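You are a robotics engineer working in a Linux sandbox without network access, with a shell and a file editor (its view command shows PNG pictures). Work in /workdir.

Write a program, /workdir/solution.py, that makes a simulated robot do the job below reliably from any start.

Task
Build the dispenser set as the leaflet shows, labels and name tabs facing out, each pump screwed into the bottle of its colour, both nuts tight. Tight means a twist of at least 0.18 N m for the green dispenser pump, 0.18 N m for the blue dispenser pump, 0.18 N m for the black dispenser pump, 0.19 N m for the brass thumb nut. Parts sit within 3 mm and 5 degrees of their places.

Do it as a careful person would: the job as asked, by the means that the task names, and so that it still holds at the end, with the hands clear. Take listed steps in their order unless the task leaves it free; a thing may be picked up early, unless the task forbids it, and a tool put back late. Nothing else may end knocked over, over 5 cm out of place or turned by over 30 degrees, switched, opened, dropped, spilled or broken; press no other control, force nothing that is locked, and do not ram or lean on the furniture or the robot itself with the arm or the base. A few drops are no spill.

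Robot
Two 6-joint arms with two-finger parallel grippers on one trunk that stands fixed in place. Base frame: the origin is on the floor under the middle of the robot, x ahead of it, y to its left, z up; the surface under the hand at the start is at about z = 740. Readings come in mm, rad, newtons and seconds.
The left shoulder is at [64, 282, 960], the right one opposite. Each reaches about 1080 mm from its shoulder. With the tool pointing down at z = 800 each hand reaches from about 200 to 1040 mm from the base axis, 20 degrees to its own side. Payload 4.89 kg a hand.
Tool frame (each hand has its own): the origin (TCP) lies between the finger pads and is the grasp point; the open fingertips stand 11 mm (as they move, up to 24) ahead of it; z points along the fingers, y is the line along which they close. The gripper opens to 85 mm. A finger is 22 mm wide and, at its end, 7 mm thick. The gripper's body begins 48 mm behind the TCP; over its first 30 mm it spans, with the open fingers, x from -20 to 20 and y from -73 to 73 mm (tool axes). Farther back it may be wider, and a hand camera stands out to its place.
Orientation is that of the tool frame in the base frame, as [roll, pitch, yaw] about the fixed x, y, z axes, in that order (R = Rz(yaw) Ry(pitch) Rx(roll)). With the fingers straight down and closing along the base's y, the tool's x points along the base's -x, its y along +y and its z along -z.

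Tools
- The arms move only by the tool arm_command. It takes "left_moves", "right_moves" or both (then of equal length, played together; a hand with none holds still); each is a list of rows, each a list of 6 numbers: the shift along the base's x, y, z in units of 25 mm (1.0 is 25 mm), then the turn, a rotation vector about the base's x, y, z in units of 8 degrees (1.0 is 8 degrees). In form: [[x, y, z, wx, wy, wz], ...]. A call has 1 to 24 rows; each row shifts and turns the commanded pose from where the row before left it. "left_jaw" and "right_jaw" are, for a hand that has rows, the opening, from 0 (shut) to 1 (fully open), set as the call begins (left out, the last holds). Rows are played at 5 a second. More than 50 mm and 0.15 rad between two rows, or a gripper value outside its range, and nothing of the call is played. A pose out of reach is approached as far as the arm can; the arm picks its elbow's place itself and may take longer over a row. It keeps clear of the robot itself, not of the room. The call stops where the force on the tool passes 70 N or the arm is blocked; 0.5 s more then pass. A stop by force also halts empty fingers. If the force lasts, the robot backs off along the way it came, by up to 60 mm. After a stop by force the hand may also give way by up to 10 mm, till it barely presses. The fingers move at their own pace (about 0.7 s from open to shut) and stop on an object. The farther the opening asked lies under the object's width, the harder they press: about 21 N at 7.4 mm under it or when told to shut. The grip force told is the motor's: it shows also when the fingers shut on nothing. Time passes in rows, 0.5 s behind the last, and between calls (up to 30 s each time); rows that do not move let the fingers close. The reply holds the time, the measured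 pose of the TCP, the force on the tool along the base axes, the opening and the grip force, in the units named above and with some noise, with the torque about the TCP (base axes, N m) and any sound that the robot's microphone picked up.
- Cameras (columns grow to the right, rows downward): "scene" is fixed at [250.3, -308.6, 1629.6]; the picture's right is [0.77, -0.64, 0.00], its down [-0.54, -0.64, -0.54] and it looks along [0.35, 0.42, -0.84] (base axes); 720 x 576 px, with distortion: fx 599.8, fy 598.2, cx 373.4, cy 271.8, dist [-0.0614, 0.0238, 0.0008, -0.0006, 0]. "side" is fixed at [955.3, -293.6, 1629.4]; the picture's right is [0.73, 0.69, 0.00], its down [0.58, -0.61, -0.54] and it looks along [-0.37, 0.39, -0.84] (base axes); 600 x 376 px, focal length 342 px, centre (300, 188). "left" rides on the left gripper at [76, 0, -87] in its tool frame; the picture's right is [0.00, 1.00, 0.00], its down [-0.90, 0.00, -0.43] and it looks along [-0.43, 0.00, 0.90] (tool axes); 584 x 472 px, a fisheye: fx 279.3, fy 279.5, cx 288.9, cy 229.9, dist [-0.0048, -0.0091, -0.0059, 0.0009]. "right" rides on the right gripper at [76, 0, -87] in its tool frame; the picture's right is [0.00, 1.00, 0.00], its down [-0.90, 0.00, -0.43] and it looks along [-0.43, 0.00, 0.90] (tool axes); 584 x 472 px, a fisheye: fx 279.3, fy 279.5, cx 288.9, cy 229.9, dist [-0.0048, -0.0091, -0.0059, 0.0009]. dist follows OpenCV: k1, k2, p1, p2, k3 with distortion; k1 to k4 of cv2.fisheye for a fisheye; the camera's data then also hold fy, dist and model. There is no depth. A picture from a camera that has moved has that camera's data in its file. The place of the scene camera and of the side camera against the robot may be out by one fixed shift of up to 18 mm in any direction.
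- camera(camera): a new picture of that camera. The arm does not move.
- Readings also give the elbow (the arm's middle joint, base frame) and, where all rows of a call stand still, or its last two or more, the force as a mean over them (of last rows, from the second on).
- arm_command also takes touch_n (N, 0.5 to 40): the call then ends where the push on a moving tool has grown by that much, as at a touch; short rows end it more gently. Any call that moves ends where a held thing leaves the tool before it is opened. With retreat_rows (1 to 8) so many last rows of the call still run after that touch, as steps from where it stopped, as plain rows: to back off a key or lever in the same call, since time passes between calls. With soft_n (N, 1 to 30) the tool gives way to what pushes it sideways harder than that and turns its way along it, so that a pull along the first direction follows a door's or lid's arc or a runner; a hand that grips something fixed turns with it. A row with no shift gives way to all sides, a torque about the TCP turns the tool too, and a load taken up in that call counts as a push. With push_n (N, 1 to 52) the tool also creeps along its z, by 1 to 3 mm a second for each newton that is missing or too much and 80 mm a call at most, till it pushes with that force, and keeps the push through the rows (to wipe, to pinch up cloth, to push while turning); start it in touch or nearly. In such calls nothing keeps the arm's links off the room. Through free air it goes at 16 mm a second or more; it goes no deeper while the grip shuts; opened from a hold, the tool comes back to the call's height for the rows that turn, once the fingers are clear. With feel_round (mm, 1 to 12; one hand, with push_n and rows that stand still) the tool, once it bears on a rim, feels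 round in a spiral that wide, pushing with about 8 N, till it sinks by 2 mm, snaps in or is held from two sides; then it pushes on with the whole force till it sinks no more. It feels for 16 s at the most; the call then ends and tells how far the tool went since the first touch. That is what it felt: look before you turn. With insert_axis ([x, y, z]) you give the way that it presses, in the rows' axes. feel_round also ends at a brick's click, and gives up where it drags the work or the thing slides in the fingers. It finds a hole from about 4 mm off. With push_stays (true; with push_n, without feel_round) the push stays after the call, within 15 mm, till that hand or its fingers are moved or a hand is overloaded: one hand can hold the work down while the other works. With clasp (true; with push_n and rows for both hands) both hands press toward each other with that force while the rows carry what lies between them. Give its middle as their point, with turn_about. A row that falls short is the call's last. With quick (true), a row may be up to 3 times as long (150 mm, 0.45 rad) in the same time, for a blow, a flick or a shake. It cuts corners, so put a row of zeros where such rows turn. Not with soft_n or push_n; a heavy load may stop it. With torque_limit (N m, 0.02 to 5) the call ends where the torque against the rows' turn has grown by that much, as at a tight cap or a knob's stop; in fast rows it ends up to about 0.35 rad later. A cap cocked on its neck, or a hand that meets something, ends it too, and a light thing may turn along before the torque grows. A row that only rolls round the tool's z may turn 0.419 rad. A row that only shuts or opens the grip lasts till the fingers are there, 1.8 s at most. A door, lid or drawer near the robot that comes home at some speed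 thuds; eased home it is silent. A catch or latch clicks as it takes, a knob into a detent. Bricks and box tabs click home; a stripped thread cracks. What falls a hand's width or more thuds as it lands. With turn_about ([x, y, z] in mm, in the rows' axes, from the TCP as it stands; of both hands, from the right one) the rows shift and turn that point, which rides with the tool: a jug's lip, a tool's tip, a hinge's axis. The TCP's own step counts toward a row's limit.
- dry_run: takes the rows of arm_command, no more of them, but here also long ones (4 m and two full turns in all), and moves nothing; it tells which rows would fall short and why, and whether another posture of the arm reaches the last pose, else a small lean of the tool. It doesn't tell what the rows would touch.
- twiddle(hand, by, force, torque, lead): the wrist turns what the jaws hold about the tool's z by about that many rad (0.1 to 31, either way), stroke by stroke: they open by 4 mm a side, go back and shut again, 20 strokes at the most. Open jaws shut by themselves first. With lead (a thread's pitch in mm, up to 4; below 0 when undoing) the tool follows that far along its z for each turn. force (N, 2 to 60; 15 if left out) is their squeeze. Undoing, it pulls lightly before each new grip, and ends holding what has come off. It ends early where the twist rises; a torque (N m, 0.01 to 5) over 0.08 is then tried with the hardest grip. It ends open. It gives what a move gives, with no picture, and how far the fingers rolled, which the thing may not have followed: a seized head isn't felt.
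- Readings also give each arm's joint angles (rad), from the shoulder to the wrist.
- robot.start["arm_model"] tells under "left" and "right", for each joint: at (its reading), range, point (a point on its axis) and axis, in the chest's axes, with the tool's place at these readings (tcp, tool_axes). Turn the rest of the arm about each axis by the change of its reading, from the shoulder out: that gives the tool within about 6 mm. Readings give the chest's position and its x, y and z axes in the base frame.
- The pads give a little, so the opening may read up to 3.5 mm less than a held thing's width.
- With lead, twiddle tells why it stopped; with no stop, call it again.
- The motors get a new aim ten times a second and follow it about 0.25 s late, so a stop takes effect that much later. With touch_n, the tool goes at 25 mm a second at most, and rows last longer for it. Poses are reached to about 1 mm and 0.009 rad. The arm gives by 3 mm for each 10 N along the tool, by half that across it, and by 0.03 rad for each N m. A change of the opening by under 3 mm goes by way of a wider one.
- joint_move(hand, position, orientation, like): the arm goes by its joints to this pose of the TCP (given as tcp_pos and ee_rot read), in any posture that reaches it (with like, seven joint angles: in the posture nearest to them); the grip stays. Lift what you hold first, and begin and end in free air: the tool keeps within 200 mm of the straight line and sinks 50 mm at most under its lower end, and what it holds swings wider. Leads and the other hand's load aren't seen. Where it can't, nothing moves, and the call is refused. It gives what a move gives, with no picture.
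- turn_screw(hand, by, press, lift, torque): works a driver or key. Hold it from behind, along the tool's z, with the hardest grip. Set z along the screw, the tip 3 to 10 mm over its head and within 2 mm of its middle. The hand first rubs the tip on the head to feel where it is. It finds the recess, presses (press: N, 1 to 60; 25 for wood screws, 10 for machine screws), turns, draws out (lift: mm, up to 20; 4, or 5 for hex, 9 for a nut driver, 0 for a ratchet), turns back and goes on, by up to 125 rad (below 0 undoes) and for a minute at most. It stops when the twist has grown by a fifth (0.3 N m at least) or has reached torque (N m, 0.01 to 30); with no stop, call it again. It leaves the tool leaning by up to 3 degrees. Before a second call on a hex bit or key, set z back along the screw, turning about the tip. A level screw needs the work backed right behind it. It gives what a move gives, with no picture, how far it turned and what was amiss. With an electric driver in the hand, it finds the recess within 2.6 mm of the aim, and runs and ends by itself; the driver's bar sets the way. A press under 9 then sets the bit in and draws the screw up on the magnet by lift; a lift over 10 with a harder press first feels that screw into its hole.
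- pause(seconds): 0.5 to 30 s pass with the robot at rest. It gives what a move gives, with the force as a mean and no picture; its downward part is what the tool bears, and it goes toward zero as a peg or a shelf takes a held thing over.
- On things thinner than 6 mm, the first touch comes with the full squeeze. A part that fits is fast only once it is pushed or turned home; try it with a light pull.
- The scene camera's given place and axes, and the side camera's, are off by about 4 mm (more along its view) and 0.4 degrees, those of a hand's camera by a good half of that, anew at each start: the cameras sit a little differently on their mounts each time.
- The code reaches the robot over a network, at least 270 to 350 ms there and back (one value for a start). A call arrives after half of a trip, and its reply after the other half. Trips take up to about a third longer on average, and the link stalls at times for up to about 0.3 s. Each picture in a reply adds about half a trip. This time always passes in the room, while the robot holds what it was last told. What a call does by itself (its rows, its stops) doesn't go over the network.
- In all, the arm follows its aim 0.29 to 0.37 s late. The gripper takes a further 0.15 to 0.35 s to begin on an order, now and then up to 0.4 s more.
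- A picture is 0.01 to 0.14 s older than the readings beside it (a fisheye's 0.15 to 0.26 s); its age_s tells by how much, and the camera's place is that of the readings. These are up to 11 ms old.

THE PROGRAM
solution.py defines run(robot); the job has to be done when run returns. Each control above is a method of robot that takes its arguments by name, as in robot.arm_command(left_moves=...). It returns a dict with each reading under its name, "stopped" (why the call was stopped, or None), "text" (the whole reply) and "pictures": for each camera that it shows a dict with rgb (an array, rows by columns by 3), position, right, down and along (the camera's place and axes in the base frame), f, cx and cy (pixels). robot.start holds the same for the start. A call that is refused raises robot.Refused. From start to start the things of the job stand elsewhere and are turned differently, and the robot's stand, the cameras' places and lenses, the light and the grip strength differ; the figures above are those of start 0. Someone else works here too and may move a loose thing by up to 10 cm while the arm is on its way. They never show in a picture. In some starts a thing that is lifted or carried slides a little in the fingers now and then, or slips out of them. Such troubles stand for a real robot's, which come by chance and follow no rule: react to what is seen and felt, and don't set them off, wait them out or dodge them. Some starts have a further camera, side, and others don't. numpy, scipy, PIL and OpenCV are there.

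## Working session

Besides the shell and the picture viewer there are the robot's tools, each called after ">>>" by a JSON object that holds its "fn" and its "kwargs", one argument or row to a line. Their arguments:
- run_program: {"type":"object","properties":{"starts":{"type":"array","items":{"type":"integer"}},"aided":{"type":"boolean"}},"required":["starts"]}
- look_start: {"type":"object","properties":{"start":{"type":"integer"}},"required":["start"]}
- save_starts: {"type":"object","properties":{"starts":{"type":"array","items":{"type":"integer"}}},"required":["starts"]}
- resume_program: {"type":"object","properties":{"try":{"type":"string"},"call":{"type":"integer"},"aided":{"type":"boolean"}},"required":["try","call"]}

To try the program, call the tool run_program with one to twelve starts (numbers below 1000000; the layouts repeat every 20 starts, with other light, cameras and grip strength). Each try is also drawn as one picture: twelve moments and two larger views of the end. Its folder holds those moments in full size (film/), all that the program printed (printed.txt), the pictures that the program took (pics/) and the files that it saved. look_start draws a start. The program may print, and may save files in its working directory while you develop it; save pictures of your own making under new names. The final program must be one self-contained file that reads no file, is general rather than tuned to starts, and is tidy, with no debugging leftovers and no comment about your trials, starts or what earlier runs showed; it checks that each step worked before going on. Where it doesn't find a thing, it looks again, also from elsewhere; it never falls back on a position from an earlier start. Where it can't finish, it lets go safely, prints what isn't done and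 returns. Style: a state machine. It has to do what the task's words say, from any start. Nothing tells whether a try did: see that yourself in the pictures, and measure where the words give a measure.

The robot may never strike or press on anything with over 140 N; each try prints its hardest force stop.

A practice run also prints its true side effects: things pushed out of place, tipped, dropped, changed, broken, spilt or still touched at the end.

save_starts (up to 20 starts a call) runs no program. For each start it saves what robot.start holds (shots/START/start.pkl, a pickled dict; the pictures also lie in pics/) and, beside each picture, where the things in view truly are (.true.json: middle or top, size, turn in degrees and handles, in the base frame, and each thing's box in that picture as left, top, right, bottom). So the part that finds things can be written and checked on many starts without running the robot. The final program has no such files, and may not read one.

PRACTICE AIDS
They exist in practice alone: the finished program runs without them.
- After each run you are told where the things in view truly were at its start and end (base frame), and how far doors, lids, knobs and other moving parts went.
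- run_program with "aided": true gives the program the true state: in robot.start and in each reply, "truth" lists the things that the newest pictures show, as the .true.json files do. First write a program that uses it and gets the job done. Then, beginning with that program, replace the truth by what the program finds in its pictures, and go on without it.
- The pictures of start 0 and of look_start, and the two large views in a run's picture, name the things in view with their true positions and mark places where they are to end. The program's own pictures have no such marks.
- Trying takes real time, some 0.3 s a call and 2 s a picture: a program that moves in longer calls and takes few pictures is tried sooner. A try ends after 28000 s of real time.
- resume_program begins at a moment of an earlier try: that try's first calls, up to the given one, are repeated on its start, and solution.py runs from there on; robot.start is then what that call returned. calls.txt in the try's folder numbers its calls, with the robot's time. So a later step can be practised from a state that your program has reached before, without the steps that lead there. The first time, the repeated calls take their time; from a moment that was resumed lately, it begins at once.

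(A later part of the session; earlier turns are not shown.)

```bash
cd /workdir && sed -i 's/s\/; the commanded.\*\/\/"/s\/; the commanded.*\/\/; s\/push_n: [0-9]*,feel_round: [0-9.]*,insert_axis: .0,0,-1.\/FEEL\/; s\/the (left|right) tool went since the first touch\/went\/"/' dev/lg; dev/lg 011 110 | sed -n '/STATE PUT_IN black pump/,/^#274/p' | cut -c1-260; dev/lg 011 114 | sed -n '/^#17[3-9]/,/^#183/p' | grep -v shot | cut -c1-200; dev/lg 011 109 | sed -n '/^#34[3-9]/,/^#351/p' | grep -v shot| cut -c1-200; dev/lg 011 117 | sed -n '/^#16[0-9]/,/^#169/p' | grep -v shot | cut -c1-250;  dev/lg 011 102 | grep -E "SETBACK|MOVED|SLID|STATE PICK|SKIP"
```

```text
#258 STATE PUT_IN black pump 515.3 363
#258 TRUTH black pump [743,-235,937] -91.0 0 [873,1002]
#259 arm r 24 [737.6,-49.3,1045.8] [-2.062] w 28.1 g 20.4 F [0.5,-0.4,-0.2] T [-0.03,0.02,0.01] 
#260 arm r 5 [737,-23.3,1024.8] [-1.679] w 28.1 g 21.0 F [0.7,-0.3,-0.6] T [-0.01,-0.01,-0.03] 
#262 shot 58 right PUT_IN black pump
#262 TRUTH hover black pump [737,-24,952] 83.0 0 [887,1016]
#262 EXPECT [737.1,-23.6,995.7] yaw 83.7 tilt 0.1
#263 arm r 1 [736.3,-23.1,1020.3] [-1.672] w 28.1 g 20.7 F [-0.6,0.1,0.1] T [0,-0.02,0] 
#264 arm r 22 {touch_n: 3} [735.6,-21.8,910.3] [-1.672] w 28.1 g 20.9 F [-0.6,0.7,-0.3] T [0.01,-0.01,-0.02] 
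#265 arm r 9 {touch_n: 7} [735.7,-21.8,902] [-1.672] w 28.1 g 21.0 F [0.1,0.3,1.2] T [0.02,0.03,0] STOP6 
#266 arm r 3 {FEEL} [738.1,-21.4,901.7] [-1.682] w 28.1 g 20.9 F [-0.46,-0.19,7.78] T [0.02,0.11,0.04] {went: [2.2,0.1,0]}
#267 arm r 6 {touch_n: 7} [738,-20.9,901.3] [-1.675] w 28.6 g 21.1 F [-1.3,-0.5,-0.1] T [0.03,0,-0.01] STOP4 
#268 arm r 3 {FEEL} [739.8,-21.2,901.2] [-1.684] w 28.6 g 21.1 F [-0.26,-0.45,7.75] T [-0.03,0.1,0.01] {went: [2.1,0.4,0]}
#269 arm r 6 {touch_n: 7} [740,-20.9,901.3] [-1.676] w 28.6 g 20.5 F [-0.5,0.7,1.1] T [-0.04,0.03,-0.03] STOP3 
#270 arm r 3 {FEEL} [738,-20.7,900.8] [-1.651] w 28.6 g 20.5 F [-0.81,-0.26,7.79] T [-0.06,0.05,0] {went: [-2,0.3,-0.2]}
#270 SETBACK the black pump does not go in
#270 STATE RECOVER black pump 590.5 448
#270 TRUTH black pump [736,-20,829] 85.0 2 [764,894]
#272 shot 59 right RECOVER black pump
#272 TRUTH recover black pump [736,-20,829] 85.0 2 [764,894]
#273 arm r 3 {jaw: 0.43} [737.7,-20.6,901.3] [-1.651] w 36.3 g 0.0 F [0.15,0.04,0.07] T [-0.03,-0.01,0.01] 
#274 arm r 2 [739.6,-20.8,945.1] [-1.677] w 36.3 g 0.1 F [0.6,-0.4,-0.2] T [0,0.01,-0.01] 
#173 arm r 3 {jaw: 0.0} [472.9,-150.8,768] [-1.586] w 48.1 g 36.3 F [-0.04,-0.18,0.01] T [0.05,0.02,-0.01] 
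#175 TRUTH held locking bar [473,-151,756] -91.0 0 [754,758]
#175 EXPECT [472.9,-151,754] yaw -90.9 tilt 0.1
#176 arm r 2 [473.1,-150.6,789.8] [-1.586] w 48.1 g 36.7 F [0.2,0.2,-1] T [0,0.04,0.03] 
#176 STATE PUT_IN locking bar 360.3 257
#176 TRUTH locking bar [473,-151,778] -91.0 0 [776,780]
#177 arm r 16 [473.5,-151.8,896.3] [-1.588] w 0.1 g 26.6 F [0.6,0.1,-0.6] T [-0.01,0,-0.03] STOP8 the held thing left the tool
#177 SETBACK the right arm was STOP8 the held thing left the tool
#177 STATE RECOVER locking bar 362.9 259
#177 TRUTH locking bar [471,-152,756] -91.0 0 [754,758]
#179 TRUTH recover locking bar [471,-152,756] -91.0 0 [754,758]
#180 arm r 3 {jaw: 0.35} [473.3,-151.7,896.5] [-1.588] w 30.0 g 0.0 F [-0.31,0.11,0.09] T [-0.02,0.04,-0.01] 
#181 arm r 2 [473.3,-151.5,946.2] [-1.588] w 30.0 g 0.0 F [0.3,-0.3,0.2] T [0.01,0.03,0.02] 
#181 STATE FIND locking bar 368.5 262
#181 TRUTH locking bar [471,-152,756] -91.0 0 [754,758]
#182 arm r 16 {jaw: 1.0} [478.4,-151.4,868.1] [3.142] w 85.2 g 0.1 F [0.6,-1.2,1.4] T [0.01,-0.02,0.05] 
#185 arm r 13 {jaw: 1.0} [475.4,-146.4,869] [-1.918] w 85.2 g 0.0 F [0.3,0.2,-0.2] T [-0.02,0,0.02] 
#188 arm r 22 {jaw: 1.0} [475,-156.2,869.4] [1.923] w 85.2 g 0.0 F [0.4,-0.2,0.3] T [0.01,0.01,-0.02] 
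#190 TRUTH find locking bar [471,-152,756] -91.0 0 [754,758]
#190 STATE PICK locking bar 387.6 272
#190 TRUTH locking bar [471,-152,756] -91.0 0 [754,758]
#191 arm r 24 {jaw: 0.75} [470.3,-151.6,869.1] [-1.59] w 64.2 g 0.0 F [-0.7,0.3,-0.8] T [-0.02,0.02,0] 
#192 arm r 2 {jaw: 0.75} [470.3,-151.9,800] [-1.592] w 64.2 g 0.1 F [-0.2,0.1,-0.5] T [0.01,0.03,-0.03] 
#195 arm r 2 [470.3,-151.6,787.9] [-1.592] w 64.2 g 0.0 F [-0.1,-0.1,-0.6] T [-0.05,0.03,-0.02] 
#196 arm r 4 {touch_n: 5} [471.2,-151.8,768.1] [-1.592] w 64.2 g 0.1 F [0.7,0.1,-0.6] T [0.02,-0.01,0.02] 
#197 arm r 3 {jaw: 0.0} [471.2,-151.7,768.2] [-1.592] w 48.3 g 36.4 F [0.04,-0.19,0.27] T [-0.01,0.02,0.03] 
#199 TRUTH held locking bar [471,-152,756] -91.0 0 [754,758]
#199 EXPECT [471.2,-152,754] yaw -91.2 tilt 0.1
#200 arm r 2 [471.2,-151.9,790.9] [-1.592] w 48.3 g 36.5 F [-0.1,-0.2,-1.2] T [0.01,-0.01,-0.03] 
#200 STATE PUT_IN locking bar 407.1 284
#200 TRUTH locking bar [471,-152,779] -91.0 0 [776,781]
#201 arm r 16 [635.1,-99.5,895.7] [-1.575] w 48.3 g 36.3 F [0.1,-0.5,-1.9] T [-0.01,0.03,-0.01] 
#203 TRUTH hover locking bar [635,-100,884] -90.0 0 [881,886]
#203 EXPECT [635,-99.9,881.7] yaw -90.2 tilt 0.2
#204 arm r 1 [636.4,-99.4,891.7] [-1.566] w 48.3 g 36.2 F [-0.4,-0.4,-1.3] T [0.01,0.04,0.03] 
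#205 arm r 3 [634.9,-99.9,891.1] [-1.566] w 48.3 g 36.6 F [1.4,-0.2,-1.1] T [-0.02,-0.04,0.03] 
#206 arm r 3 [635.1,-99.9,890.9] [-1.574] w 48.3 g 36.3 F [-0.8,0.2,-1.1] T [-0.03,0.02,0.01] 
#207 arm r 3 [635.1,-99.9,891.1] [-1.574] w 48.3 g 36.2 F [0.3,-0.5,-1.5] T [0.05,-0.01,-0.03] 
#208 arm r 3 [635.1,-100,891.2] [-1.574] w 48.3 g 37.0 F [0.2,1.2,-1.7] T [-0.02,-0.03,-0.01] 
#209 arm r 3 [636.1,-99.4,890.7] [-1.566] w 48.3 g 36.6 F [-0.6,-0.6,-1.6] T [-0.03,0.03,0.01] 
#210 arm r 3 [635,-100,891] [-1.566] w 48.3 g 36.0 F [-0.3,0.6,-1.2] T [0.01,-0.03,0] 
#211 arm r 9 {touch_n: 7} [635.6,-99.7,867.8] [-1.568] w 47.8 g 36.1 F [-0.3,-0.2,0.4] T [-0.04,-0.02,0.01] STOP9 
#212 arm r 3 {jaw: 0.63} [635.6,-99.6,867.7] [-1.567] w 54.0 g 0.2 F [0.2,-0.01,-0.07] T [-0.01,-0.01,-0.02] 
#213 arm r 5 [635.3,-99.9,900.4] [-1.567] w 54.0 g 0.1 F [-0.2,0.1,-0.1] T [-0.02,-0.02,0.01] 
#213 STATE CHECK locking bar 431.7 302
#213 TRUTH locking bar [635,-100,856] -90.0 0 [854,858]
#215 TRUTH check locking bar [635,-100,856] -90.0 0 [854,858]
#215 STATE CHOOSE locking bar 433.1 304
#215 TRUTH locking bar [635,-100,856] -90.0 0 [854,858]
#215 STATE PICK left nut 433.1 304
#215 TRUTH brass thumb nut [348,-433,747] 93.0 0 [740,754]
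#215 TRUTH brass thumb nut [526,-507,747] -162.0 0 [740,754]
#216 arm r 24 {jaw: 0.51} [347.6,-433,811.8] [2.67] w 42.7 g 0.1 F [-0.2,0.3,0] T [-0.02,0.02,0] 
#217 arm r 1 {jaw: 0.51} [347.2,-432.2,800.8] [2.67] w 42.7 g 0.1 F [-0.4,-0.4,0.8] T [-0.01,-0.01,0.04] 
#220 arm r 2 [347.5,-432.7,788.5] [2.67] w 42.7 g 0.0 F [0.1,0,-0.3] T [-0.01,0,0.03] 
#221 arm r 5 {touch_n: 5} [347.8,-432.8,766.7] [2.67] w 42.7 g 0.0 F [-0.3,0.5,0] T [0.01,-0.02,-0.04] 
#222 arm r 3 {jaw: 0.0} [347.9,-432.9,766.8] [2.67] w 25.9 g 36.6 F [0.07,-0.06,0.11] T [-0.02,0,0.01] 
#224 TRUTH held brass thumb nut [348,-433,747] 92.0 0 [740,754]
#224 TRUTH held brass thumb nut [526,-507,747] -162.0 0 [740,754]
#224 EXPECT [348,-432.8,740] yaw 93.0 tilt 0.4
#225 arm r 2 [346.8,-433.5,789.2] [2.67] w 25.9 g 36.9 F [0.5,0.6,-0.5] T [0,0.01,0.01] 
#225 STATE PUT_IN left nut 452.9 315
#225 TRUTH brass thumb nut [347,-434,769] 92.0 0 [762,777]
#225 TRUTH brass thumb nut [526,-507,747] -162.0 0 [740,754]
#226 arm r 24 [590.5,-45.6,925.6] [-2.775] w 25.9 g 37.0 F [0.3,-0.2,0] T [-0.02,-0.04,0.04] 
#227 arm r 5 [636.1,27.5,905.4] [-2.621] w 25.9 g 36.5 F [-0.3,0.4,-0.4] T [0.04,0,0.03] 
#229 TRUTH hover brass thumb nut [636,28,885] 149.0 0 [878,893]
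#229 TRUTH hover brass thumb nut [526,-507,747] -162.0 0 [740,754]
#229 EXPECT [636,27.4,878.5] yaw 149.8 tilt 0.2
#230 arm r 1 [636.1,27.5,900.3] [-2.621] w 25.9 g 36.3 F [0,0.2,-0.3] T [-0.01,0,-0.01] 
#231 arm r 3 [635.4,28.1,899.5] [-2.621] w 25.9 g 37.2 F [-0.6,0.2,-0.5] T [-0.02,0,0.03] 
#232 arm r 7 {touch_n: 7} [635.1,28.2,890.9] [-2.621] w 25.3 g 37.0 F [0.8,-0.1,1.3] T [-0.06,-0.03,-0.01] STOP7 
#233 arm r 3 {jaw: 0.37} [635.1,28.2,890.8] [-2.613] w 31.1 g 0.0 F [0.13,-0.07,0.01] T [-0.01,0.01,0] 
#234 arm r 5 [635.2,28.1,923.6] [-2.613] w 31.1 g 0.0 F [0,-0.4,0] T [-0.02,-0.02,-0.02] 
#234 STATE CHECK left nut 472.4 330
#234 TRUTH brass thumb nut [635,28,871] 142.0 0 [864,878]
#234 TRUTH brass thumb nut [526,-507,747] -162.0 0 [740,754]
#236 TRUTH check brass thumb nut [635,28,871] 142.0 0 [864,878]
#236 TRUTH check brass thumb nut [526,-507,747] -162.0 0 [740,754]
#236 STATE CHOOSE left nut 473.8 332
#236 TRUTH brass thumb nut [635,28,871] 142.0 0 [864,878]
#236 TRUTH brass thumb nut [526,-507,747] -162.0 0 [740,754]
#236 STATE PICK right nut 473.8 332
#236 TRUTH brass thumb nut [635,28,871] 142.0 0 [864,878]
#236 TRUTH brass thumb nut [526,-507,747] -162.0 0 [740,754]
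#237 arm r 24 {jaw: 0.51} [526.3,-508.1,832.7] [2.588] w 43.4 g 0.0 F [0.3,0.1,0.8] T [0.05,-0.01,0] 
#238 arm r 2 {jaw: 0.51} [526.5,-507.9,798.2] [2.588] w 43.4 g 0.0 F [-0.3,-0.2,0.1] T [0,0.02,-0.01] 
#241 arm r 1 [526.4,-507.8,787] [2.588] w 43.4 g 0.0 F [0.5,0.7,-0.4] T [-0.07,0.01,0.01] 
#242 arm r 5 {touch_n: 5} [525.7,-508.1,766.4] [2.588] w 43.4 g 0.1 F [-0.2,1,-0.6] T [-0.01,0,0.01] 
#243 arm r 3 [526.7,-506.9,766.4] [2.588] w 43.4 g 0.1 F [0,0.5,0.4] T [-0.01,0.03,-0.04] 
#244 arm r 3 {jaw: 0.0} [526.7,-506.8,766.6] [2.588] w 26.8 g 36.5 F [0.06,0.01,0.14] T [0,0.01,-0.02] 
#246 TRUTH held brass thumb nut [635,28,871] 142.0 0 [864,878]
#246 TRUTH held brass thumb nut [526,-507,747] -162.0 0 [740,754]
#246 EXPECT [526.3,-506.7,740] yaw -161.7 tilt 0.2
#247 arm r 2 [526.4,-506.8,789.3] [2.588] w 26.8 g 37.1 F [-0.5,0.4,0.1] T [0.03,-0.01,-0.02] 
#247 STATE PUT_IN right nut 495.3 344
#247 TRUTH brass thumb nut [635,28,871] 142.0 0 [864,878]
#247 TRUTH brass thumb nut [526,-507,770] -162.0 0 [763,777]
#248 arm r 22 [635.9,-228.3,904.7] [-2.967] w 26.8 g 37.0 F [0.2,0.6,-0.6] T [-0.01,0.04,0.01] 
#250 TRUTH hover brass thumb nut [635,28,871] 142.0 0 [864,878]
#250 TRUTH hover brass thumb nut [636,-229,885] -120.0 0 [878,892]
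#250 EXPECT [635.5,-228.4,878.2] yaw -120.0 tilt 0.1
#251 arm r 1 [636.2,-228.4,899.3] [-2.967] w 26.8 g 37.0 F [0.8,-0.2,0.1] T [-0.03,0,0.01] 
#252 arm r 3 [636.1,-228.2,899.7] [-2.967] w 26.8 g 36.8 F [-0.1,0.2,-0.4] T [0,0.01,-0.01] 
#253 arm r 7 {touch_n: 7} [635.8,-227.7,890.5] [-2.967] w 26.8 g 36.9 F [0.1,-1.1,0.7] T [0.01,-0.02,0] STOP5 
#254 arm r 3 {jaw: 0.39} [636.1,-228.8,890.7] [-2.967] w 32.7 g 0.0 F [0.07,0.15,0.08] T [-0.01,0.02,-0.01] 
#255 arm r 5 [636.1,-228.3,923.6] [-2.967] w 32.7 g 0.0 F [-0.6,-1.4,0.3] T [-0.03,0,0.02] 
#255 STATE CHECK right nut 512.1 356
#255 TRUTH brass thumb nut [635,28,871] 142.0 0 [864,878]
#255 TRUTH brass thumb nut [635,-228,871] -120.0 0 [864,878]
#257 TRUTH check brass thumb nut [635,28,871] 142.0 0 [864,878]
#257 TRUTH check brass thumb nut [635,-228,871] -120.0 0 [864,878]
#257 STATE CHOOSE right nut 513.5 357
#257 TRUTH brass thumb nut [635,28,871] 142.0 0 [864,878]
#257 TRUTH brass thumb nut [635,-228,871] -120.0 0 [864,878]
#257 STATE PICK black pump 513.5 357
#257 TRUTH black pump [591,-379,811] -90.0 0 [747,876]
#258 arm r 17 {jaw: 0.48} [590.9,-379.4,948.8] [1.571] w 40.9 g 0.0 F [0,0.5,0.2] T [-0.01,0.01,-0.01] 
#261 arm r 2 [591.1,-379.5,937.2] [1.573] w 40.9 g 0.0 F [0.2,-0.2,-0.4] T [-0.02,0,-0.03] 
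#262 arm r 11 {touch_n: 5} [590.9,-378.6,884.3] [1.573] w 40.9 g 0.0 F [0.4,-0.5,-0.4] T [0.06,0.02,-0.01] 
#263 arm r 3 {jaw: 0.0} [590.9,-378.6,884.2] [1.573] w 27.8 g 37.4 F [0.04,0.22,-0.02] T [-0.04,0.05,-0.02] 
#265 TRUTH held black pump [591,-379,811] -90.0 0 [747,876]
#265 EXPECT [590.9,-378.9,855] yaw -89.9 tilt 0.1
#266 arm r 13 [591.9,-378.9,1009.3] [1.573] w 27.8 g 36.7 F [0.2,0.2,0.4] T [-0.02,-0.01,0.01] 
#266 STATE PUT_IN black pump 533.6 368
#266 TRUTH black pump [592,-380,937] -90.0 0 [872,1001]
#267 arm r 24 [629.1,-198.4,1044.9] [-2.058] w 27.8 g 37.0 F [0.6,-0.3,0.2] T [0,0.01,-0.01] 
#268 arm r 5 [634.4,-171.3,1025.4] [-1.674] w 27.8 g 36.9 F [0.4,1,-0.2] T [-0.02,0,0.02] 
#270 TRUTH hover black pump [634,-171,956] 84.0 1 [891,1020]
#270 EXPECT [634.6,-170.9,996.2] yaw 84.1 tilt 0.3
#270 SLID black pump [634.6,-170.9,996.2] yaw 84.1 tilt 0.3 [634,-171,999] yaw 84.0 tilt 0.0 1
#271 arm r 1 [635,-172.3,1019.2] [-1.674] w 27.8 g 37.0 F [0,0.4,1] T [0.02,-0.02,0] 
#272 arm r 22 {touch_n: 3} [634.2,-172.8,909.6] [-1.674] w 27.8 g 36.9 F [-0.7,-0.2,0.4] T [-0.02,-0.01,-0.04] 
#273 arm r 3 [636.4,-172.1,909.9] [-1.674] w 27.8 g 36.8 F [-0.4,-0.5,-0.6] T [0.04,0.04,0] 
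#274 arm r 3 [635.6,-172.1,909.5] [-1.674] w 27.8 g 36.8 F [-0.1,-0.3,-0.5] T [0.03,0,-0.01] 
#275 arm r 3 [635.7,-172.2,910.2] [-1.674] w 27.8 g 36.6 F [0.3,-0.7,0.3] T [0.01,0.03,-0.03] 
#276 arm r 9 {touch_n: 7} [635.3,-172.2,891.9] [-1.674] w 27.8 g 37.0 F [-0.5,0,2.3] T [0.01,0.08,0.01] STOP9 
#277 arm r 3 {jaw: 0.4} [635.2,-172.1,891.9] [-1.674] w 34.1 g 0.1 F [-0.03,-0.11,0.32] T [-0.05,-0.02,0] 
#278 arm r 7 [635.2,-172.3,955.8] [-1.674] w 34.1 g 0.0 F [0.1,-0.7,-0.3] T [-0.02,-0.02,-0.01] 
#278 STATE CHECK black pump 562.3 390
#278 TRUTH black pump [635,-173,822] 84.0 0 [758,887]
#280 TRUTH check black pump [635,-173,822] 84.0 0 [758,887]
#280 STATE CHOOSE black pump 563.6 392
#280 TRUTH black pump [635,-173,822] 84.0 0 [758,887]
#280 STATE PICK blue pump 563.6 392
#280 TRUTH blue pump [521,-379,811] -90.0 0 [747,876]
#281 arm r 24 {jaw: 0.48} [526.6,-370.5,956] [1.705] w 41.2 g 0.1 F [-0.2,-0.2,0.1] T [-0.01,0,0.01] 
#282 arm r 3 {jaw: 0.48} [521.7,-379,948.6] [1.569] w 41.2 g 0.1 F [-0.6,0.9,0.3] T [0.02,0.02,0.03] 
#285 arm r 1 [521.5,-379.7,935.9] [1.569] w 41.2 g 0.1 F [0.5,0,0] T [0.01,0,-0.01] 
#286 arm r 11 {touch_n: 5} [521.8,-379.7,884.2] [1.569] w 41.2 g 0.1 F [0.6,-0.2,-0.7] T [-0.02,0.01,0.01] 
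#287 arm r 3 [521.5,-379.2,883.8] [1.569] w 41.2 g 0.1 F [0.2,-0.9,-0.1] T [0.01,0,0.01] 
#288 arm r 3 {jaw: 0.0} [521.6,-379.2,883.8] [1.569] w 28.1 g 36.9 F [-0.18,-0.13,-0.14] T [0.02,-0.01,0.01] 
#290 TRUTH held blue pump [522,-379,811] -90.0 0 [747,876]
#290 EXPECT [521.7,-378.9,855] yaw -90.1 tilt 0.2
#291 arm r 13 [521.3,-379.6,1009.7] [1.569] w 28.1 g 36.4 F [-0.3,0,0.2] T [-0.01,-0.02,0.01] 
#291 STATE PUT_IN blue pump 588.1 406
#291 TRUTH blue pump [521,-380,937] -90.0 0 [872,1001]
#292 arm r 24 [627.1,-123.4,1024.6] [-1.935] w 28.1 g 36.6 F [-0.7,-0.4,0] T [-0.01,0,0] 
#293 arm r 3 [637.2,-99.6,1024.5] [-1.679] w 28.1 g 36.8 F [-0.2,0.3,0.1] T [-0.03,-0.03,0] 
#295 TRUTH hover blue pump [637,-99,952] 84.0 0 [887,1016]
#295 EXPECT [637.2,-99.9,995.7] yaw 83.8 tilt 0.2
#296 arm r 1 [636.3,-99.8,1019.4] [-1.679] w 28.1 g 36.9 F [-0.3,0,-0.2] T [-0.03,-0.04,0] 
#297 arm r 22 {touch_n: 3} [636.6,-99.9,909.7] [-1.679] w 28.1 g 37.1 F [0.8,0.6,0.4] T [0,-0.01,0.03] 
#298 arm r 3 [635.7,-99.7,909.3] [-1.679] w 28.1 g 36.3 F [-0.2,-0.5,0.8] T [0.01,0.01,0.02] 
#299 arm r 9 {touch_n: 7} [635.8,-99.8,894.8] [-1.679] w 28.1 g 36.8 F [-0.3,0.4,1.2] T [-0.01,0.03,0] STOP8 
#300 arm r 3 {jaw: 0.4} [635.8,-99.7,894.8] [-1.67] w 34.4 g 0.1 F [0.03,-0.09,0] T [-0.01,0.03,0.02] 
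#301 arm r 7 [635.6,-99.5,958.7] [-1.67] w 34.4 g 0.1 F [1.2,0.5,0] T [-0.03,-0.01,-0.04] 
#301 STATE CHECK blue pump 613.0 425
#301 TRUTH blue pump [636,-100,822] 84.0 0 [758,887]
#303 TRUTH check blue pump [636,-100,822] 84.0 0 [758,887]
#303 STATE CHOOSE blue pump 614.4 427
#303 TRUTH blue pump [636,-100,822] 84.0 0 [758,887]
#303 STATE PICK green pump 614.4 427
#303 TRUTH green pump [661,-380,811] -90.0 0 [747,876]
#304 arm r 24 {jaw: 0.48} [658.3,-366.9,959.6] [1.703] w 41.2 g 0.1 F [0.4,0.2,-0.5] T [-0.02,0,0] 
#305 arm r 3 {jaw: 0.48} [659.6,-379.3,948.9] [1.574] w 41.2 g 0.0 F [0.8,0.8,0.8] T [-0.02,0.02,-0.01] 
#308 arm r 2 [659,-379.4,936.9] [1.574] w 41.2 g 0.2 F [0.6,-0.2,0.6] T [-0.04,0.01,-0.03] 
< truncated lines 200-472 >
...3.2 F [-0.1,-0.4,0.1] T [-0.01,0.01,0.01] 
#246 arm r 5 [785.3,-22.1,1024.9] [-1.677] w 28.2 g 23.3 F [0.5,0.3,0.3] T [0.02,-0.04,-0.01] 
#248 TRUTH hover black pump [785,-22,952] 84.0 0 [887,1016]
#248 EXPECT [785.2,-22.3,995.2] yaw 83.9 tilt 0.5
#249 arm r 1 [785.9,-21.7,1020.3] [-1.677] w 28.2 g 22.9 F [1.1,0,-0.7] T [-0.01,-0.01,-0.01] 
#250 arm r 22 {touch_n: 3} [784.9,-21.2,911.1] [-1.677] w 28.2 g 23.2 F [0.3,0.6,0.2] T [0,0,0] 
#251 arm r 3 [785,-21.9,911.4] [-1.677] w 28.2 g 22.5 F [-1,-0.3,0] T [-0.01,0,0.01] 
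#252 arm r 3 [785.9,-22.8,911.6] [-1.677] w 28.2 g 23.0 F [0.2,-0.3,0] T [0.02,0.02,0] 
#253 arm r 3 [786.1,-21.1,911.1] [-1.677] w 28.2 g 22.7 F [0.1,-0.6,0.2] T [-0.01,-0.03,0.02] 
#254 arm r 3 [786,-21.2,910.8] [-1.677] w 28.2 g 22.7 F [0.5,0.6,0.2] T [0,0,-0.01] 
#255 arm r 3 [785.9,-21.3,911.1] [-1.677] w 28.2 g 23.2 F [0.1,0.5,-0.1] T [0.01,-0.03,-0.02] 
#256 arm r 9 {touch_n: 7} [785,-21.3,895.1] [-1.677] w 28.2 g 22.8 F [-0.5,-0.4,2] T [-0.01,0,-0.02] STOP9 
#257 arm r 3 {jaw: 0.4} [785.1,-21.4,895.2] [-1.677] w 34.2 g 0.1 F [-0.16,-0.14,-0.1] T [-0.05,0.03,-0.02] 
#258 arm r 7 [785.1,-21.1,959] [-1.677] w 34.2 g 0.1 F [0.9,0.3,0.9] T [0.01,0.01,0] 
#258 STATE CHECK black pump 512.5 382
#258 TRUTH black pump [784,-21,822] 84.0 0 [758,887]
#260 TRUTH check black pump [784,-21,822] 84.0 0 [758,887]
#260 STATE CHOOSE black pump 513.8 384
#260 TRUTH black pump [784,-21,822] 84.0 0 [758,887]
#260 STATE PICK blue pump 513.8 384
#260 TRUTH blue pump [633,-233,811] -89.0 0 [747,876]
#261 arm r 24 {jaw: 0.48} [639.8,-219.6,959.5] [1.717] w 41.5 g 0.0 F [-0.3,-0.2,0.3] T [0.01,-0.02,-0.01] 
#262 arm r 3 {jaw: 0.48} [632.5,-228.9,947.9] [1.588] w 41.5 g 0.0 F [0.2,-0.5,-0.2] T [0.01,-0.03,0.02] 
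#265 arm r 1 [633.3,-229.5,936.4] [1.588] w 41.5 g 0.1 F [0.3,-0.3,0.2] T [-0.03,-0.01,-0.01] 
#266 arm r 11 {touch_n: 5} [633.5,-228.6,883.1] [1.588] w 41.5 g 0.0 F [0,-0.7,-1] T [0,0,0] 
#267 arm r 3 {jaw: 0.0} [633.5,-228.6,883.2] [1.588] w 28.2 g 22.7 F [0.16,-0.09,-0.06] T [-0.03,-0.06,-0.01] 
#269 TRUTH held blue pump [633,-233,811] -89.0 0 [747,876]
#269 EXPECT [633.5,-233.1,855] yaw -89.0 tilt 0.3
#270 arm r 13 [633.6,-228.8,1007.9] [1.588] w 28.2 g 22.9 F [-0.3,0.4,0.3] T [0.01,0.01,0] 
#270 STATE PUT_IN blue pump 535.8 397
#270 TRUTH blue pump [633,-234,936] -89.0 0 [872,1001]
#271 arm r 24 [772.8,21.6,1024.5] [-1.932] w 28.2 g 23.2 F [-0.6,1,-0.9] T [0.02,0,0.03] 
#272 arm r 3 [785.6,45.3,1024.9] [-1.679] w 28.2 g 22.5 F [0.3,0.2,0.2] T [0.06,-0.01,-0.02] 
#274 TRUTH hover blue pump [786,49,953] 84.0 0 [888,1017]
#274 EXPECT [786.2,49.6,996.8] yaw 83.8 tilt 0.0
#275 arm r 1 [786.1,45.6,1019.5] [-1.679] w 28.2 g 23.1 F [0,-0.8,-0.9] T [0,0,-0.02] 
#276 arm r 22 {touch_n: 3} [785.7,45.8,909] [-1.679] w 28.2 g 22.7 F [0.1,-0.6,-0.3] T [-0.02,0.02,-0.01] 
#277 arm r 3 [785.2,46.5,909.1] [-1.679] w 28.2 g 23.0 F [-0.4,0.1,-0.4] T [-0.02,0.01,0] 
#278 arm r 3 [784.5,46.2,909.8] [-1.679] w 28.2 g 22.7 F [-0.5,0.9,-0.6] T [0,-0.02,-0.04] 
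#279 arm r 9 {touch_n: 7} [784.9,45.7,894.2] [-1.679] w 28.2 g 22.7 F [-0.5,0.1,1.6] T [0,0.02,0.01] STOP9 
#280 arm r 3 {jaw: 0.4} [783.4,45.7,894.3] [-1.679] w 34.2 g 0.1 F [0.02,0.09,0.39] T [0.01,-0.02,-0.03] 
#281 arm r 7 [785.5,46,958.8] [-1.679] w 34.2 g 0.0 F [0.3,0.8,0.2] T [0,0,0.03] 
#281 STATE CHECK blue pump 561.7 418
#281 TRUTH blue pump [784,50,822] 84.0 0 [758,887]
#283 TRUTH check blue pump [784,50,822] 84.0 0 [758,887]
#283 STATE CHOOSE blue pump 563.0 419
#283 TRUTH blue pump [784,50,822] 84.0 0 [758,887]
#283 STATE PICK green pump 563.0 419
#283 TRUTH green pump [772,-231,811] -89.0 0 [747,876]
#283 SETBACK no hand can take the green pump
#283 STATE RECOVER green pump 563.0 629
#283 TRUTH green pump [772,-231,811] -89.0 0 [747,876]
#285 TRUTH recover green pump [772,-231,811] -89.0 0 [747,876]
#286 arm r 3 {jaw: 0.5} [785.5,46.1,958.7] [-1.679] w 42.4 g 0.0 F [0.09,-0.16,0.03] T [-0.02,-0.05,0.03] 
#287 arm r 2 [784.9,46.4,1009.2] [-1.679] w 42.4 g 0.0 F [0.8,-1.1,0.2] T [0,-0.01,-0.01] 
#287 STATE FIND green pump 598.6 642
#287 TRUTH green pump [772,-231,811] -89.0 0 [747,876]
#288 arm r 15 {jaw: 1.0} [735.1,45.7,987] [-3.14] w 85.3 g 0.1 F [-0.7,0.2,0.2] T [0.01,-0.01,-0.03] 
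#291 arm r 14 {jaw: 1.0} [775.6,27.5,923.1] [-1.92] w 85.3 g 0.1 F [0.5,0.6,0.1] T [-0.02,-0.01,-0.01] 
#294 arm r 23 {jaw: 1.0} [777.2,65.6,921.9] [1.92] w 85.3 g 0.0 F [0.4,0.1,0.2] T [0.01,0.01,0.03] 
#296 TRUTH find green pump [772,-231,811] -89.0 0 [747,876]
#296 STATE PICK green pump 617.7 653
#296 TRUTH green pump [772,-231,811] -89.0 0 [747,876]
#296 SETBACK no hand can take the green pump
#296 STATE RECOVER green pump 617.7 826
#296 TRUTH green pump [772,-231,811] -89.0 0 [747,876]
#298 TRUTH recover green pump [772,-231,811] -89.0 0 [747,876]
#299 arm r 3 {jaw: 1.0} [777.3,65.5,921.8] [1.921] w 85.3 g 0.0 F [-0.02,-0.19,-0.18] T [0,0,-0.02] 
#300 arm r 2 [777,64.8,972.4] [1.921] w 85.3 g 0.1 F [0.1,-0.2,1.1] T [0.01,0.01,0] 
#300 STATE FIND green pump 652.9 837
#300 TRUTH green pump [772,-231,811] -89.0 0 [747,876]
#301 arm r 18 {jaw: 1.0} [757.9,66.3,924.1] [-3.136] w 85.3 g 0.1 F [-0.5,0,0.1] T [0,0,0] 
#304 arm r 14 {jaw: 1.0} [770.2,46.2,922.7] [-1.922] w 85.3 g 0.1 F [0.1,0,-0.3] T [0.02,-0.02,0.03] 
#307 arm r 23 {jaw: 1.0} [770.6,84.4,923.7] [1.92] w 85.3 g 0.1 F [0.4,0.1,-0.7] T [0.01,-0.01,0.03] 
#309 TRUTH find green pump [772,-231,811] -89.0 0 [747,876]
#310 arm r 14 {jaw: 1.0} [787.5,-233.3,902.6] [3.14] w 85.3 g 0.2 F [0.2,0,-0.5] T [-0.02,0,-0.03] 
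#313 arm r 17 {jaw: 1.0} [768.2,-215.3,901] [-1.396] w 85.3 g 0.1 F [0.4,-0.4,-0.9] T [0,-0.01,0] 
#316 arm r 24 {jaw: 1.0} [768.8,-237.4,902.5] [2.048] w 85.3 g 0.1 F [-0.8,-0.4,-0.5] T [-0.05,0.01,0] 
#317 arm r 6 {jaw: 1.0} [768.2,-243.2,901.3] [1.395] w 85.3 g 0.1 F [0.5,-0.1,-0.6] T [-0.01,0.01,0.02] 
#319 SKIP green pump
#319 STATE CHOOSE green pump 695.1 860
#319 TRUTH green pump [772,-231,811] -89.0 0 [747,876]
#319 STATE PICK drip trough 695.1 860
#319 TRUTH drip trough [531,61,748] -80.0 0 [740,756]
#320 arm r 24 {jaw: 0.24} [543.3,-44.9,798.9] [-2.965] w 20.5 g 0.1 F [0.1,0.5,-0.2] T [0.03,-0.02,0.01] 
#323 arm r 1 [543.9,-45.6,788.7] [-2.965] w 20.5 g 0.1 F [-0.2,1.2,-0.3] T [0.02,-0.01,0.01] 
#324 arm r 4 {touch_n: 5} [544.1,-46.2,771.6] [-2.965] w 20.5 g 0.0 F [0.2,0.1,0.3] T [0.01,0,0.01] 
#325 arm r 3 [543.5,-46.9,771.6] [-2.965] w 20.5 g 0.2 F [0,-0.8,0.4] T [-0.01,0.02,-0.02] 
#326 arm r 3 {jaw: 0.0} [543.4,-46.9,771.5] [-2.967] w 2.4 g 18.3 F [-0.02,-0.04,0.2] T [0.01,0.03,0] 
#328 TRUTH held drip trough [530,61,748] -80.0 0 [740,756]
#328 EXPECT [531.1,61.2,739.9] yaw -80.0 tilt 0.2
#329 arm r 2 [543.3,-46.9,793.5] [-2.965] w 3.1 g 18.5 F [0.4,0.1,-0.7] T [-0.09,-0.03,0.01] 
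#329 STATE PUT_IN drip trough 713.4 870
#329 TRUTH drip trough [530,61,768] -80.0 1 [757,778]
#330 arm r 12 [731.8,-57.2,815.3] [3.138] w 3.1 g 17.8 F [-0.7,0.5,-0.9] T [-0.05,-0.01,-0.01] 
#332 TRUTH hover drip trough [738,51,789] -90.0 1 [778,800]
#332 EXPECT [738.7,51.3,784.1] yaw -90.1 tilt 0.2
#333 arm r 1 [731.8,-57.3,809.9] [3.138] w 3.1 g 18.5 F [-0.3,0,-1] T [-0.08,0,-0.02] 
#334 arm r 3 [731.5,-58.9,810] [3.138] w 3.1 g 18.2 F [-0.1,-0.3,0.2] T [-0.02,0,0] 
#335 arm r 3 [732.3,-58.2,810.6] [3.138] w 3.1 g 18.4 F [0.9,0.4,0] T [-0.05,-0.02,0] 
#336 arm r 3 [731.4,-58.8,811.6] [3.138] w 3.1 g 18.0 F [0.3,-0.4,-0.1] T [-0.02,-0.01,0.02] 
#337 arm r 6 {touch_n: 7} [731.6,-59,803.5] [3.138] w 3.1 g 18.3 F [0.9,0.2,1.5] T [-0.04,0,-0.01] STOP6 
#338 arm r 3 {FEEL} [732.8,-57.3,798.3] [-3.14] w 2.8 g 17.8 F [2.16,-0.33,6.58] T [-0.06,-0.03,-0.01] STOP3 it sank and bears again,or is held from two sides
#339 arm r 3 {jaw: 0.1} [732.8,-57.4,798.5] [-3.14] w 7.6 g 0.0 F [-0.08,-0.31,0.34] T [-0.01,0.02,-0.04] 
#340 arm r 2 [733.7,-57.3,826.8] [-3.14] w 7.6 g 0.0 F [-0.4,-1,-0.3] T [0.02,0,0.01] 
#340 STATE CHECK drip trough 737.9 894
#340 TRUTH drip trough [738,51,774] -90.0 0 [766,782]
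#342 TRUTH check drip trough [738,51,774] -90.0 0 [766,782]
#342 STATE CHOOSE drip trough 739.2 896
#342 TRUTH drip trough [738,51,774] -90.0 0 [766,782]
#342 STATE PICK black name tab 739.2 896
#342 TRUTH black name tab [636,314,759] -103.0 0 [745,773]
#343 arm r 24 [386.9,-585.5,1080.2] [3.138] w 7.6 g 0.0 F [-0.2,0.6,-0.8] T [0.01,0.01,0.02] 
#344 arm r 1 [379.2,-598.7,1080.2] [3.138] w 7.6 g 0.1 F [0.2,-0.7,-0.3] T [0.05,-0.02,0.01] 
#345 arm l 19 {jaw: 0.8} [631.4,312.5,817.2] [2.911] w 68.1 g 0.1 F [0.1,0.2,-0.1] T [-0.05,-0.02,0.01] 
#348 arm l 1 [632.1,313.6,805.6] [2.911] w 68.1 g 0.1 F [0.2,0,-0.7] T [-0.01,0.01,0.01] 
#349 arm l 6 {touch_n: 5} [632.4,314.7,780.1] [2.911] w 68.1 g 0.0 F [-0.5,0.5,0.7] T [-0.01,0.02,0] 
#350 arm l 3 {jaw: 0.0} [632.3,314.8,780] [2.911] w 54.1 g 22.9 F [-0.08,-0.07,0.1] T [0.02,0,0] 
#352 TRUTH held black name tab [636,314,759] -103.0 0 [745,773]
#352 EXPECT [636.2,314,745] yaw -103.2 tilt 0.4
#353 arm l 2 [632.2,314.7,802.3] [2.911] w 54.1 g 22.3 F [1,0.7,0.3] T [-0.01,0.02,0.02] 
#353 STATE PUT_IN black name tab 762.7 910
#353 TRUTH black name tab [635,314,781] -103.0 0 [767,795]
#354 arm l 24 [695.8,-21.4,816.9] [3.14] w 54.1 g 22.7 F [-0.9,0,0.2] T [-0.03,-0.02,0.01] 
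#355 arm l 1 [704,-21.3,816] [3.14] w 54.1 g 23.0 F [0.1,-0.1,-0.1] T [-0.01,0.01,0.02] 
#357 TRUTH hover black name tab [707,-21,795] -90.0 0 [781,809]
#357 EXPECT [707.5,-21.4,780.9] yaw -90.1 tilt 0.2
#358 arm l 1 [704.2,-21.3,810.9] [3.14] w 54.1 g 23.0 F [-0.1,0.8,-0.2] T [-0.01,-0.03,-0.01] 
#359 arm l 3 [704,-21,811.7] [3.14] w 54.1 g 22.7 F [-0.3,-0.5,-0.2] T [0,0.02,0.03] 
#360 arm l 3 [703,-20.8,811.6] [3.14] w 54.1 g 22.8 F [0.6,-0.1,0] T [0.01,-0.02,-0.01] 
#361 arm l 3 [704,-22,810.7] [3.14] w 54.1 g 22.7 F [-0.3,-0.1,0.2] T [0,-0.03,0] 
#362 arm l 6 {touch_n: 7} [704.1,-22.1,797.2] [3.14] w 54.1 g 23.1 F [-1.4,0.4,3.5] T [0.07,0.03,0] 
#363 arm l 3 {jaw: 0.71} [704,-22.1,797.2] [3.14] w 60.1 g 0.1 F [-0.1,-0.01,0.03] T [0.01,-0.01,-0.03] 
#364 arm l 5 [703.8,-22.6,837.1] [3.14] w 60.1 g 0.1 F [0.2,-0.2,-0.2] T [-0.03,0.02,-0.04] 
#364 STATE CHECK black name tab 784.2 926
#364 TRUTH black name tab [707,-22,776] -90.0 0 [762,790]
#366 TRUTH check black name tab [707,-22,776] -90.0 0 [762,790]
#366 STATE CHOOSE black name tab 785.5 927
#366 TRUTH black name tab [707,-22,776] -90.0 0 [762,790]
#366 STATE PICK blue name tab 785.5 927
#366 TRUTH blue name tab [714,296,759] -103.0 0 [745,773]
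#367 arm l 20 {jaw: 0.8} [709.5,296.4,819.3] [2.918] w 68.0 g 0.0 F [-0.1,-0.7,0] T [0,-0.01,-0.01] 
#370 arm l 2 [709.4,296.5,807.2] [2.918] w 68.0 g 0.0 F [0.3,0.8,0.7] T [0.02,-0.01,-0.02] 
#371 arm l 6 {touch_n: 5} [711.9,296.8,779.1] [2.918] w 68.0 g 0.1 F [-0.8,-0.2,0.4] T [-0.01,0,-0.01] 
#372 arm l 3 [709.2,297.3,778.1] [2.918] w 68.0 g 0.0 F [0.5,0,-0.6] T [0.03,-0.01,0.04] 
#373 arm l 3 [709.9,296.4,777.9] [2.918] w 68.0 g 0.1 F [0.3,0.2,0.3] T [0.02,-0.01,0] 
#374 arm l 3 {jaw: 0.0} [709.9,296.4,777.9] [2.918] w 54.0 g 22.2 F [-0.08,0.03,0.3] T [0,0,-0.01] 
#376 TRUTH held blue name tab [714,296,759] -103.0 0 [745,773]
#376 EXPECT [713.9,295.6,745] yaw -102.8 tilt 0.2
#377 arm l 2 [711.2,295.9,799.4] [2.918] w 54.0 g 22.6 F [0,-0.3,-0.5] T [0,0,0] 
#377 STATE PUT_IN blue name tab 805.1 939
#377 TRUTH blue name tab [715,295,781] -103.0 0 [767,795]
#378 arm l 14 [703.8,51.4,814.5] [3.138] w 54.0 g 22.9 F [0.7,-0.2,0.4] T [0.02,0.01,-0.02] 
#380 TRUTH hover blue name tab [708,51,795] -90.0 0 [781,810]
#380 EXPECT [707.8,51.3,781.6] yaw -90.2 tilt 0.1
#381 arm l 1 [703.1,50.5,809.4] [3.138] w 54.0 g 22.5 F [-0.3,0.3,-0.6] T [-0.01,-0.01,0] 
#382 arm l 6 {touch_n: 7} [702.9,50.1,794.8] [3.138] w 54.0 g 22.8 F [-0.2,-0.6,0.7] T [0.03,0.01,0.03] STOP6 
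#383 arm l 3 {jaw: 0.71} [702.9,50.1,794.8] [3.138] w 60.1 g 0.0 F [0.18,0.05,0.32] T [0.02,0,-0.01] 
#384 arm l 5 [702.8,50.5,833.8] [3.138] w 60.1 g 0.1 F [0.1,0.4,-0.7] T [0.02,0.02,0.03] 
#384 STATE CHECK blue name tab 818.3 949
#384 TRUTH blue name tab [707,50,776] -90.0 0 [762,790]
#386 TRUTH check blue name tab [707,50,776] -90.0 0 [762,790]
#386 STATE CHOOSE blue name tab 819.6 950
#386 TRUTH blue name tab [707,50,776] -90.0 0 [762,790]
#386 STATE PICK green name tab 819.6 950
#386 TRUTH green name tab [675,305,759] -103.0 0 [745,773]
#387 arm l 18 {jaw: 0.8} [671.4,305.8,818.1] [2.918] w 68.0 g 0.1 F [0,0.1,0.1] T [0.02,0.03,-0.02] 
#390 arm l 2 [671.9,306.3,806.2] [2.918] w 68.0 g 0.1 F [0,0.4,0.5] T [-0.04,0,-0.01] 
#391 arm l 6 {touch_n: 5} [671,306.9,778.5] [2.918] w 68.0 g 0.0 F [0.8,0.3,0.2] T [0,0.02,-0.02] 
#392 arm l 3 [672.8,305.7,778.3] [2.918] w 68.0 g 0.1 F [-0.3,-0.1,0.2] T [0.03,-0.01,0.03] 
#393 arm l 3 [671.7,306.2,777.8] [2.918] w 68.0 g 0.3 F [-0.6,-0.4,0.2] T [-0.02,0.03,-0.04] 
#394 arm l 3 {jaw: 0.0} [671.7,306.2,778] [2.918] w 54.0 g 22.5 F [-0.03,0.1,0.05] T [0.01,-0.03,0] 
#396 TRUTH held green name tab [675,306,759] -103.0 0 [745,773]
#396 EXPECT [675.2,305.5,745] yaw -102.8 tilt 0.2
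#397 arm l 2 [671,304.9,799.5] [2.918] w 54.0 g 23.0 F [-0.5,-0.3,1] T [0.01,0,0] 
#397 STATE PUT_IN green name tab 838.9 962
#397 TRUTH green name tab [674,304,780] -103.0 0 [766,794]
#398 arm l 20 [703.7,123.2,812.6] [3.138] w 54.0 g 22.5 F [-0.6,0.8,-0.5] T [0.01,-0.02,0.01] 
#400 TRUTH hover green name tab [707,123,794] -90.0 0 [779,808]
#400 EXPECT [707.1,123.1,779.9] yaw -90.3 tilt 0.3
#401 arm l 1 [704.2,122.3,808.9] [3.138] w 54.0 g 23.1 F [0.4,-0.3,1.1] T [0.02,0.01,0.02] 
#402 arm l 6 {touch_n: 7} [703.8,122.9,795.1] [3.138] w 54.0 g 22.7 F [0.2,-0.4,-0.1] T [0,-0.04,-0.01] STOP6 
#403 arm l 3 {jaw: 0.71} [703.7,122.9,795.1] [3.138] w 60.0 g 0.1 F [-0.13,0,0.18] T [0.01,0,0.03] 
#404 arm l 5 [703.9,122.7,834.8] [3.138] w 60.0 g 0.1 F [0.2,0.4,-0.8] T [0,-0.02,-0.03] 
#404 STATE CHECK green name tab 853.3 974
#404 TRUTH green name tab [707,123,776] -90.0 0 [762,790]
#406 TRUTH check green name tab [707,123,776] -90.0 0 [762,790]
#406 STATE CHOOSE green name tab 854.6 975
#406 TRUTH green name tab [707,123,776] -90.0 0 [762,790]
#406 STATE REVIEW green name tab 854.6 975
#406 TRUTH green name tab [707,123,776] -90.0 0 [762,790]
#407 arm l 11 {jaw: 1.0} [687.7,154.7,936.7] [2.794] w 85.3 g 0.1 F [-0.1,-0.1,-0.7] T [0,0.01,-0.01] 
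#410 arm l 6 {jaw: 1.0} [683.6,49.4,937.1] [3.141] w 85.3 g 0.0 F [-0.7,0.8,0.4] T [0,-0.02,0.03] 
#413 arm l 6 {jaw: 1.0} [687.8,-54.1,936.9] [-2.791] w 85.3 g 0.1 F [-1.3,-0.7,-0.5] T [0,0.02,0.03] 
#416 arm l 24 [386.1,585.3,1080.6] [-3.13] w 85.3 g 0.0 F [-0.4,-0.6,-0.5] T [-0.01,-0.04,0] 
#417 arm l 1 [380,599.8,1081.1] [-3.138] w 85.3 g 0.1 F [0.2,0.5,0.2] T [0.05,0,-0.01] 
#63 STATE PICK black bottle 121.7 85
#95 STATE PICK blue bottle 192.5 133
#130 STATE PICK green bottle 265.8 187
#163 STATE PICK locking bar 352.1 259
#189 STATE PICK left nut 407.1 293
#189 SETBACK the right hand has no clear way
#202 STATE PICK left nut 433.7 311
#202 SETBACK the right hand has no clear way
#225 SKIP left nut
#225 STATE PICK right nut 481.7 338
#225 SETBACK no hand can take the right nut
```

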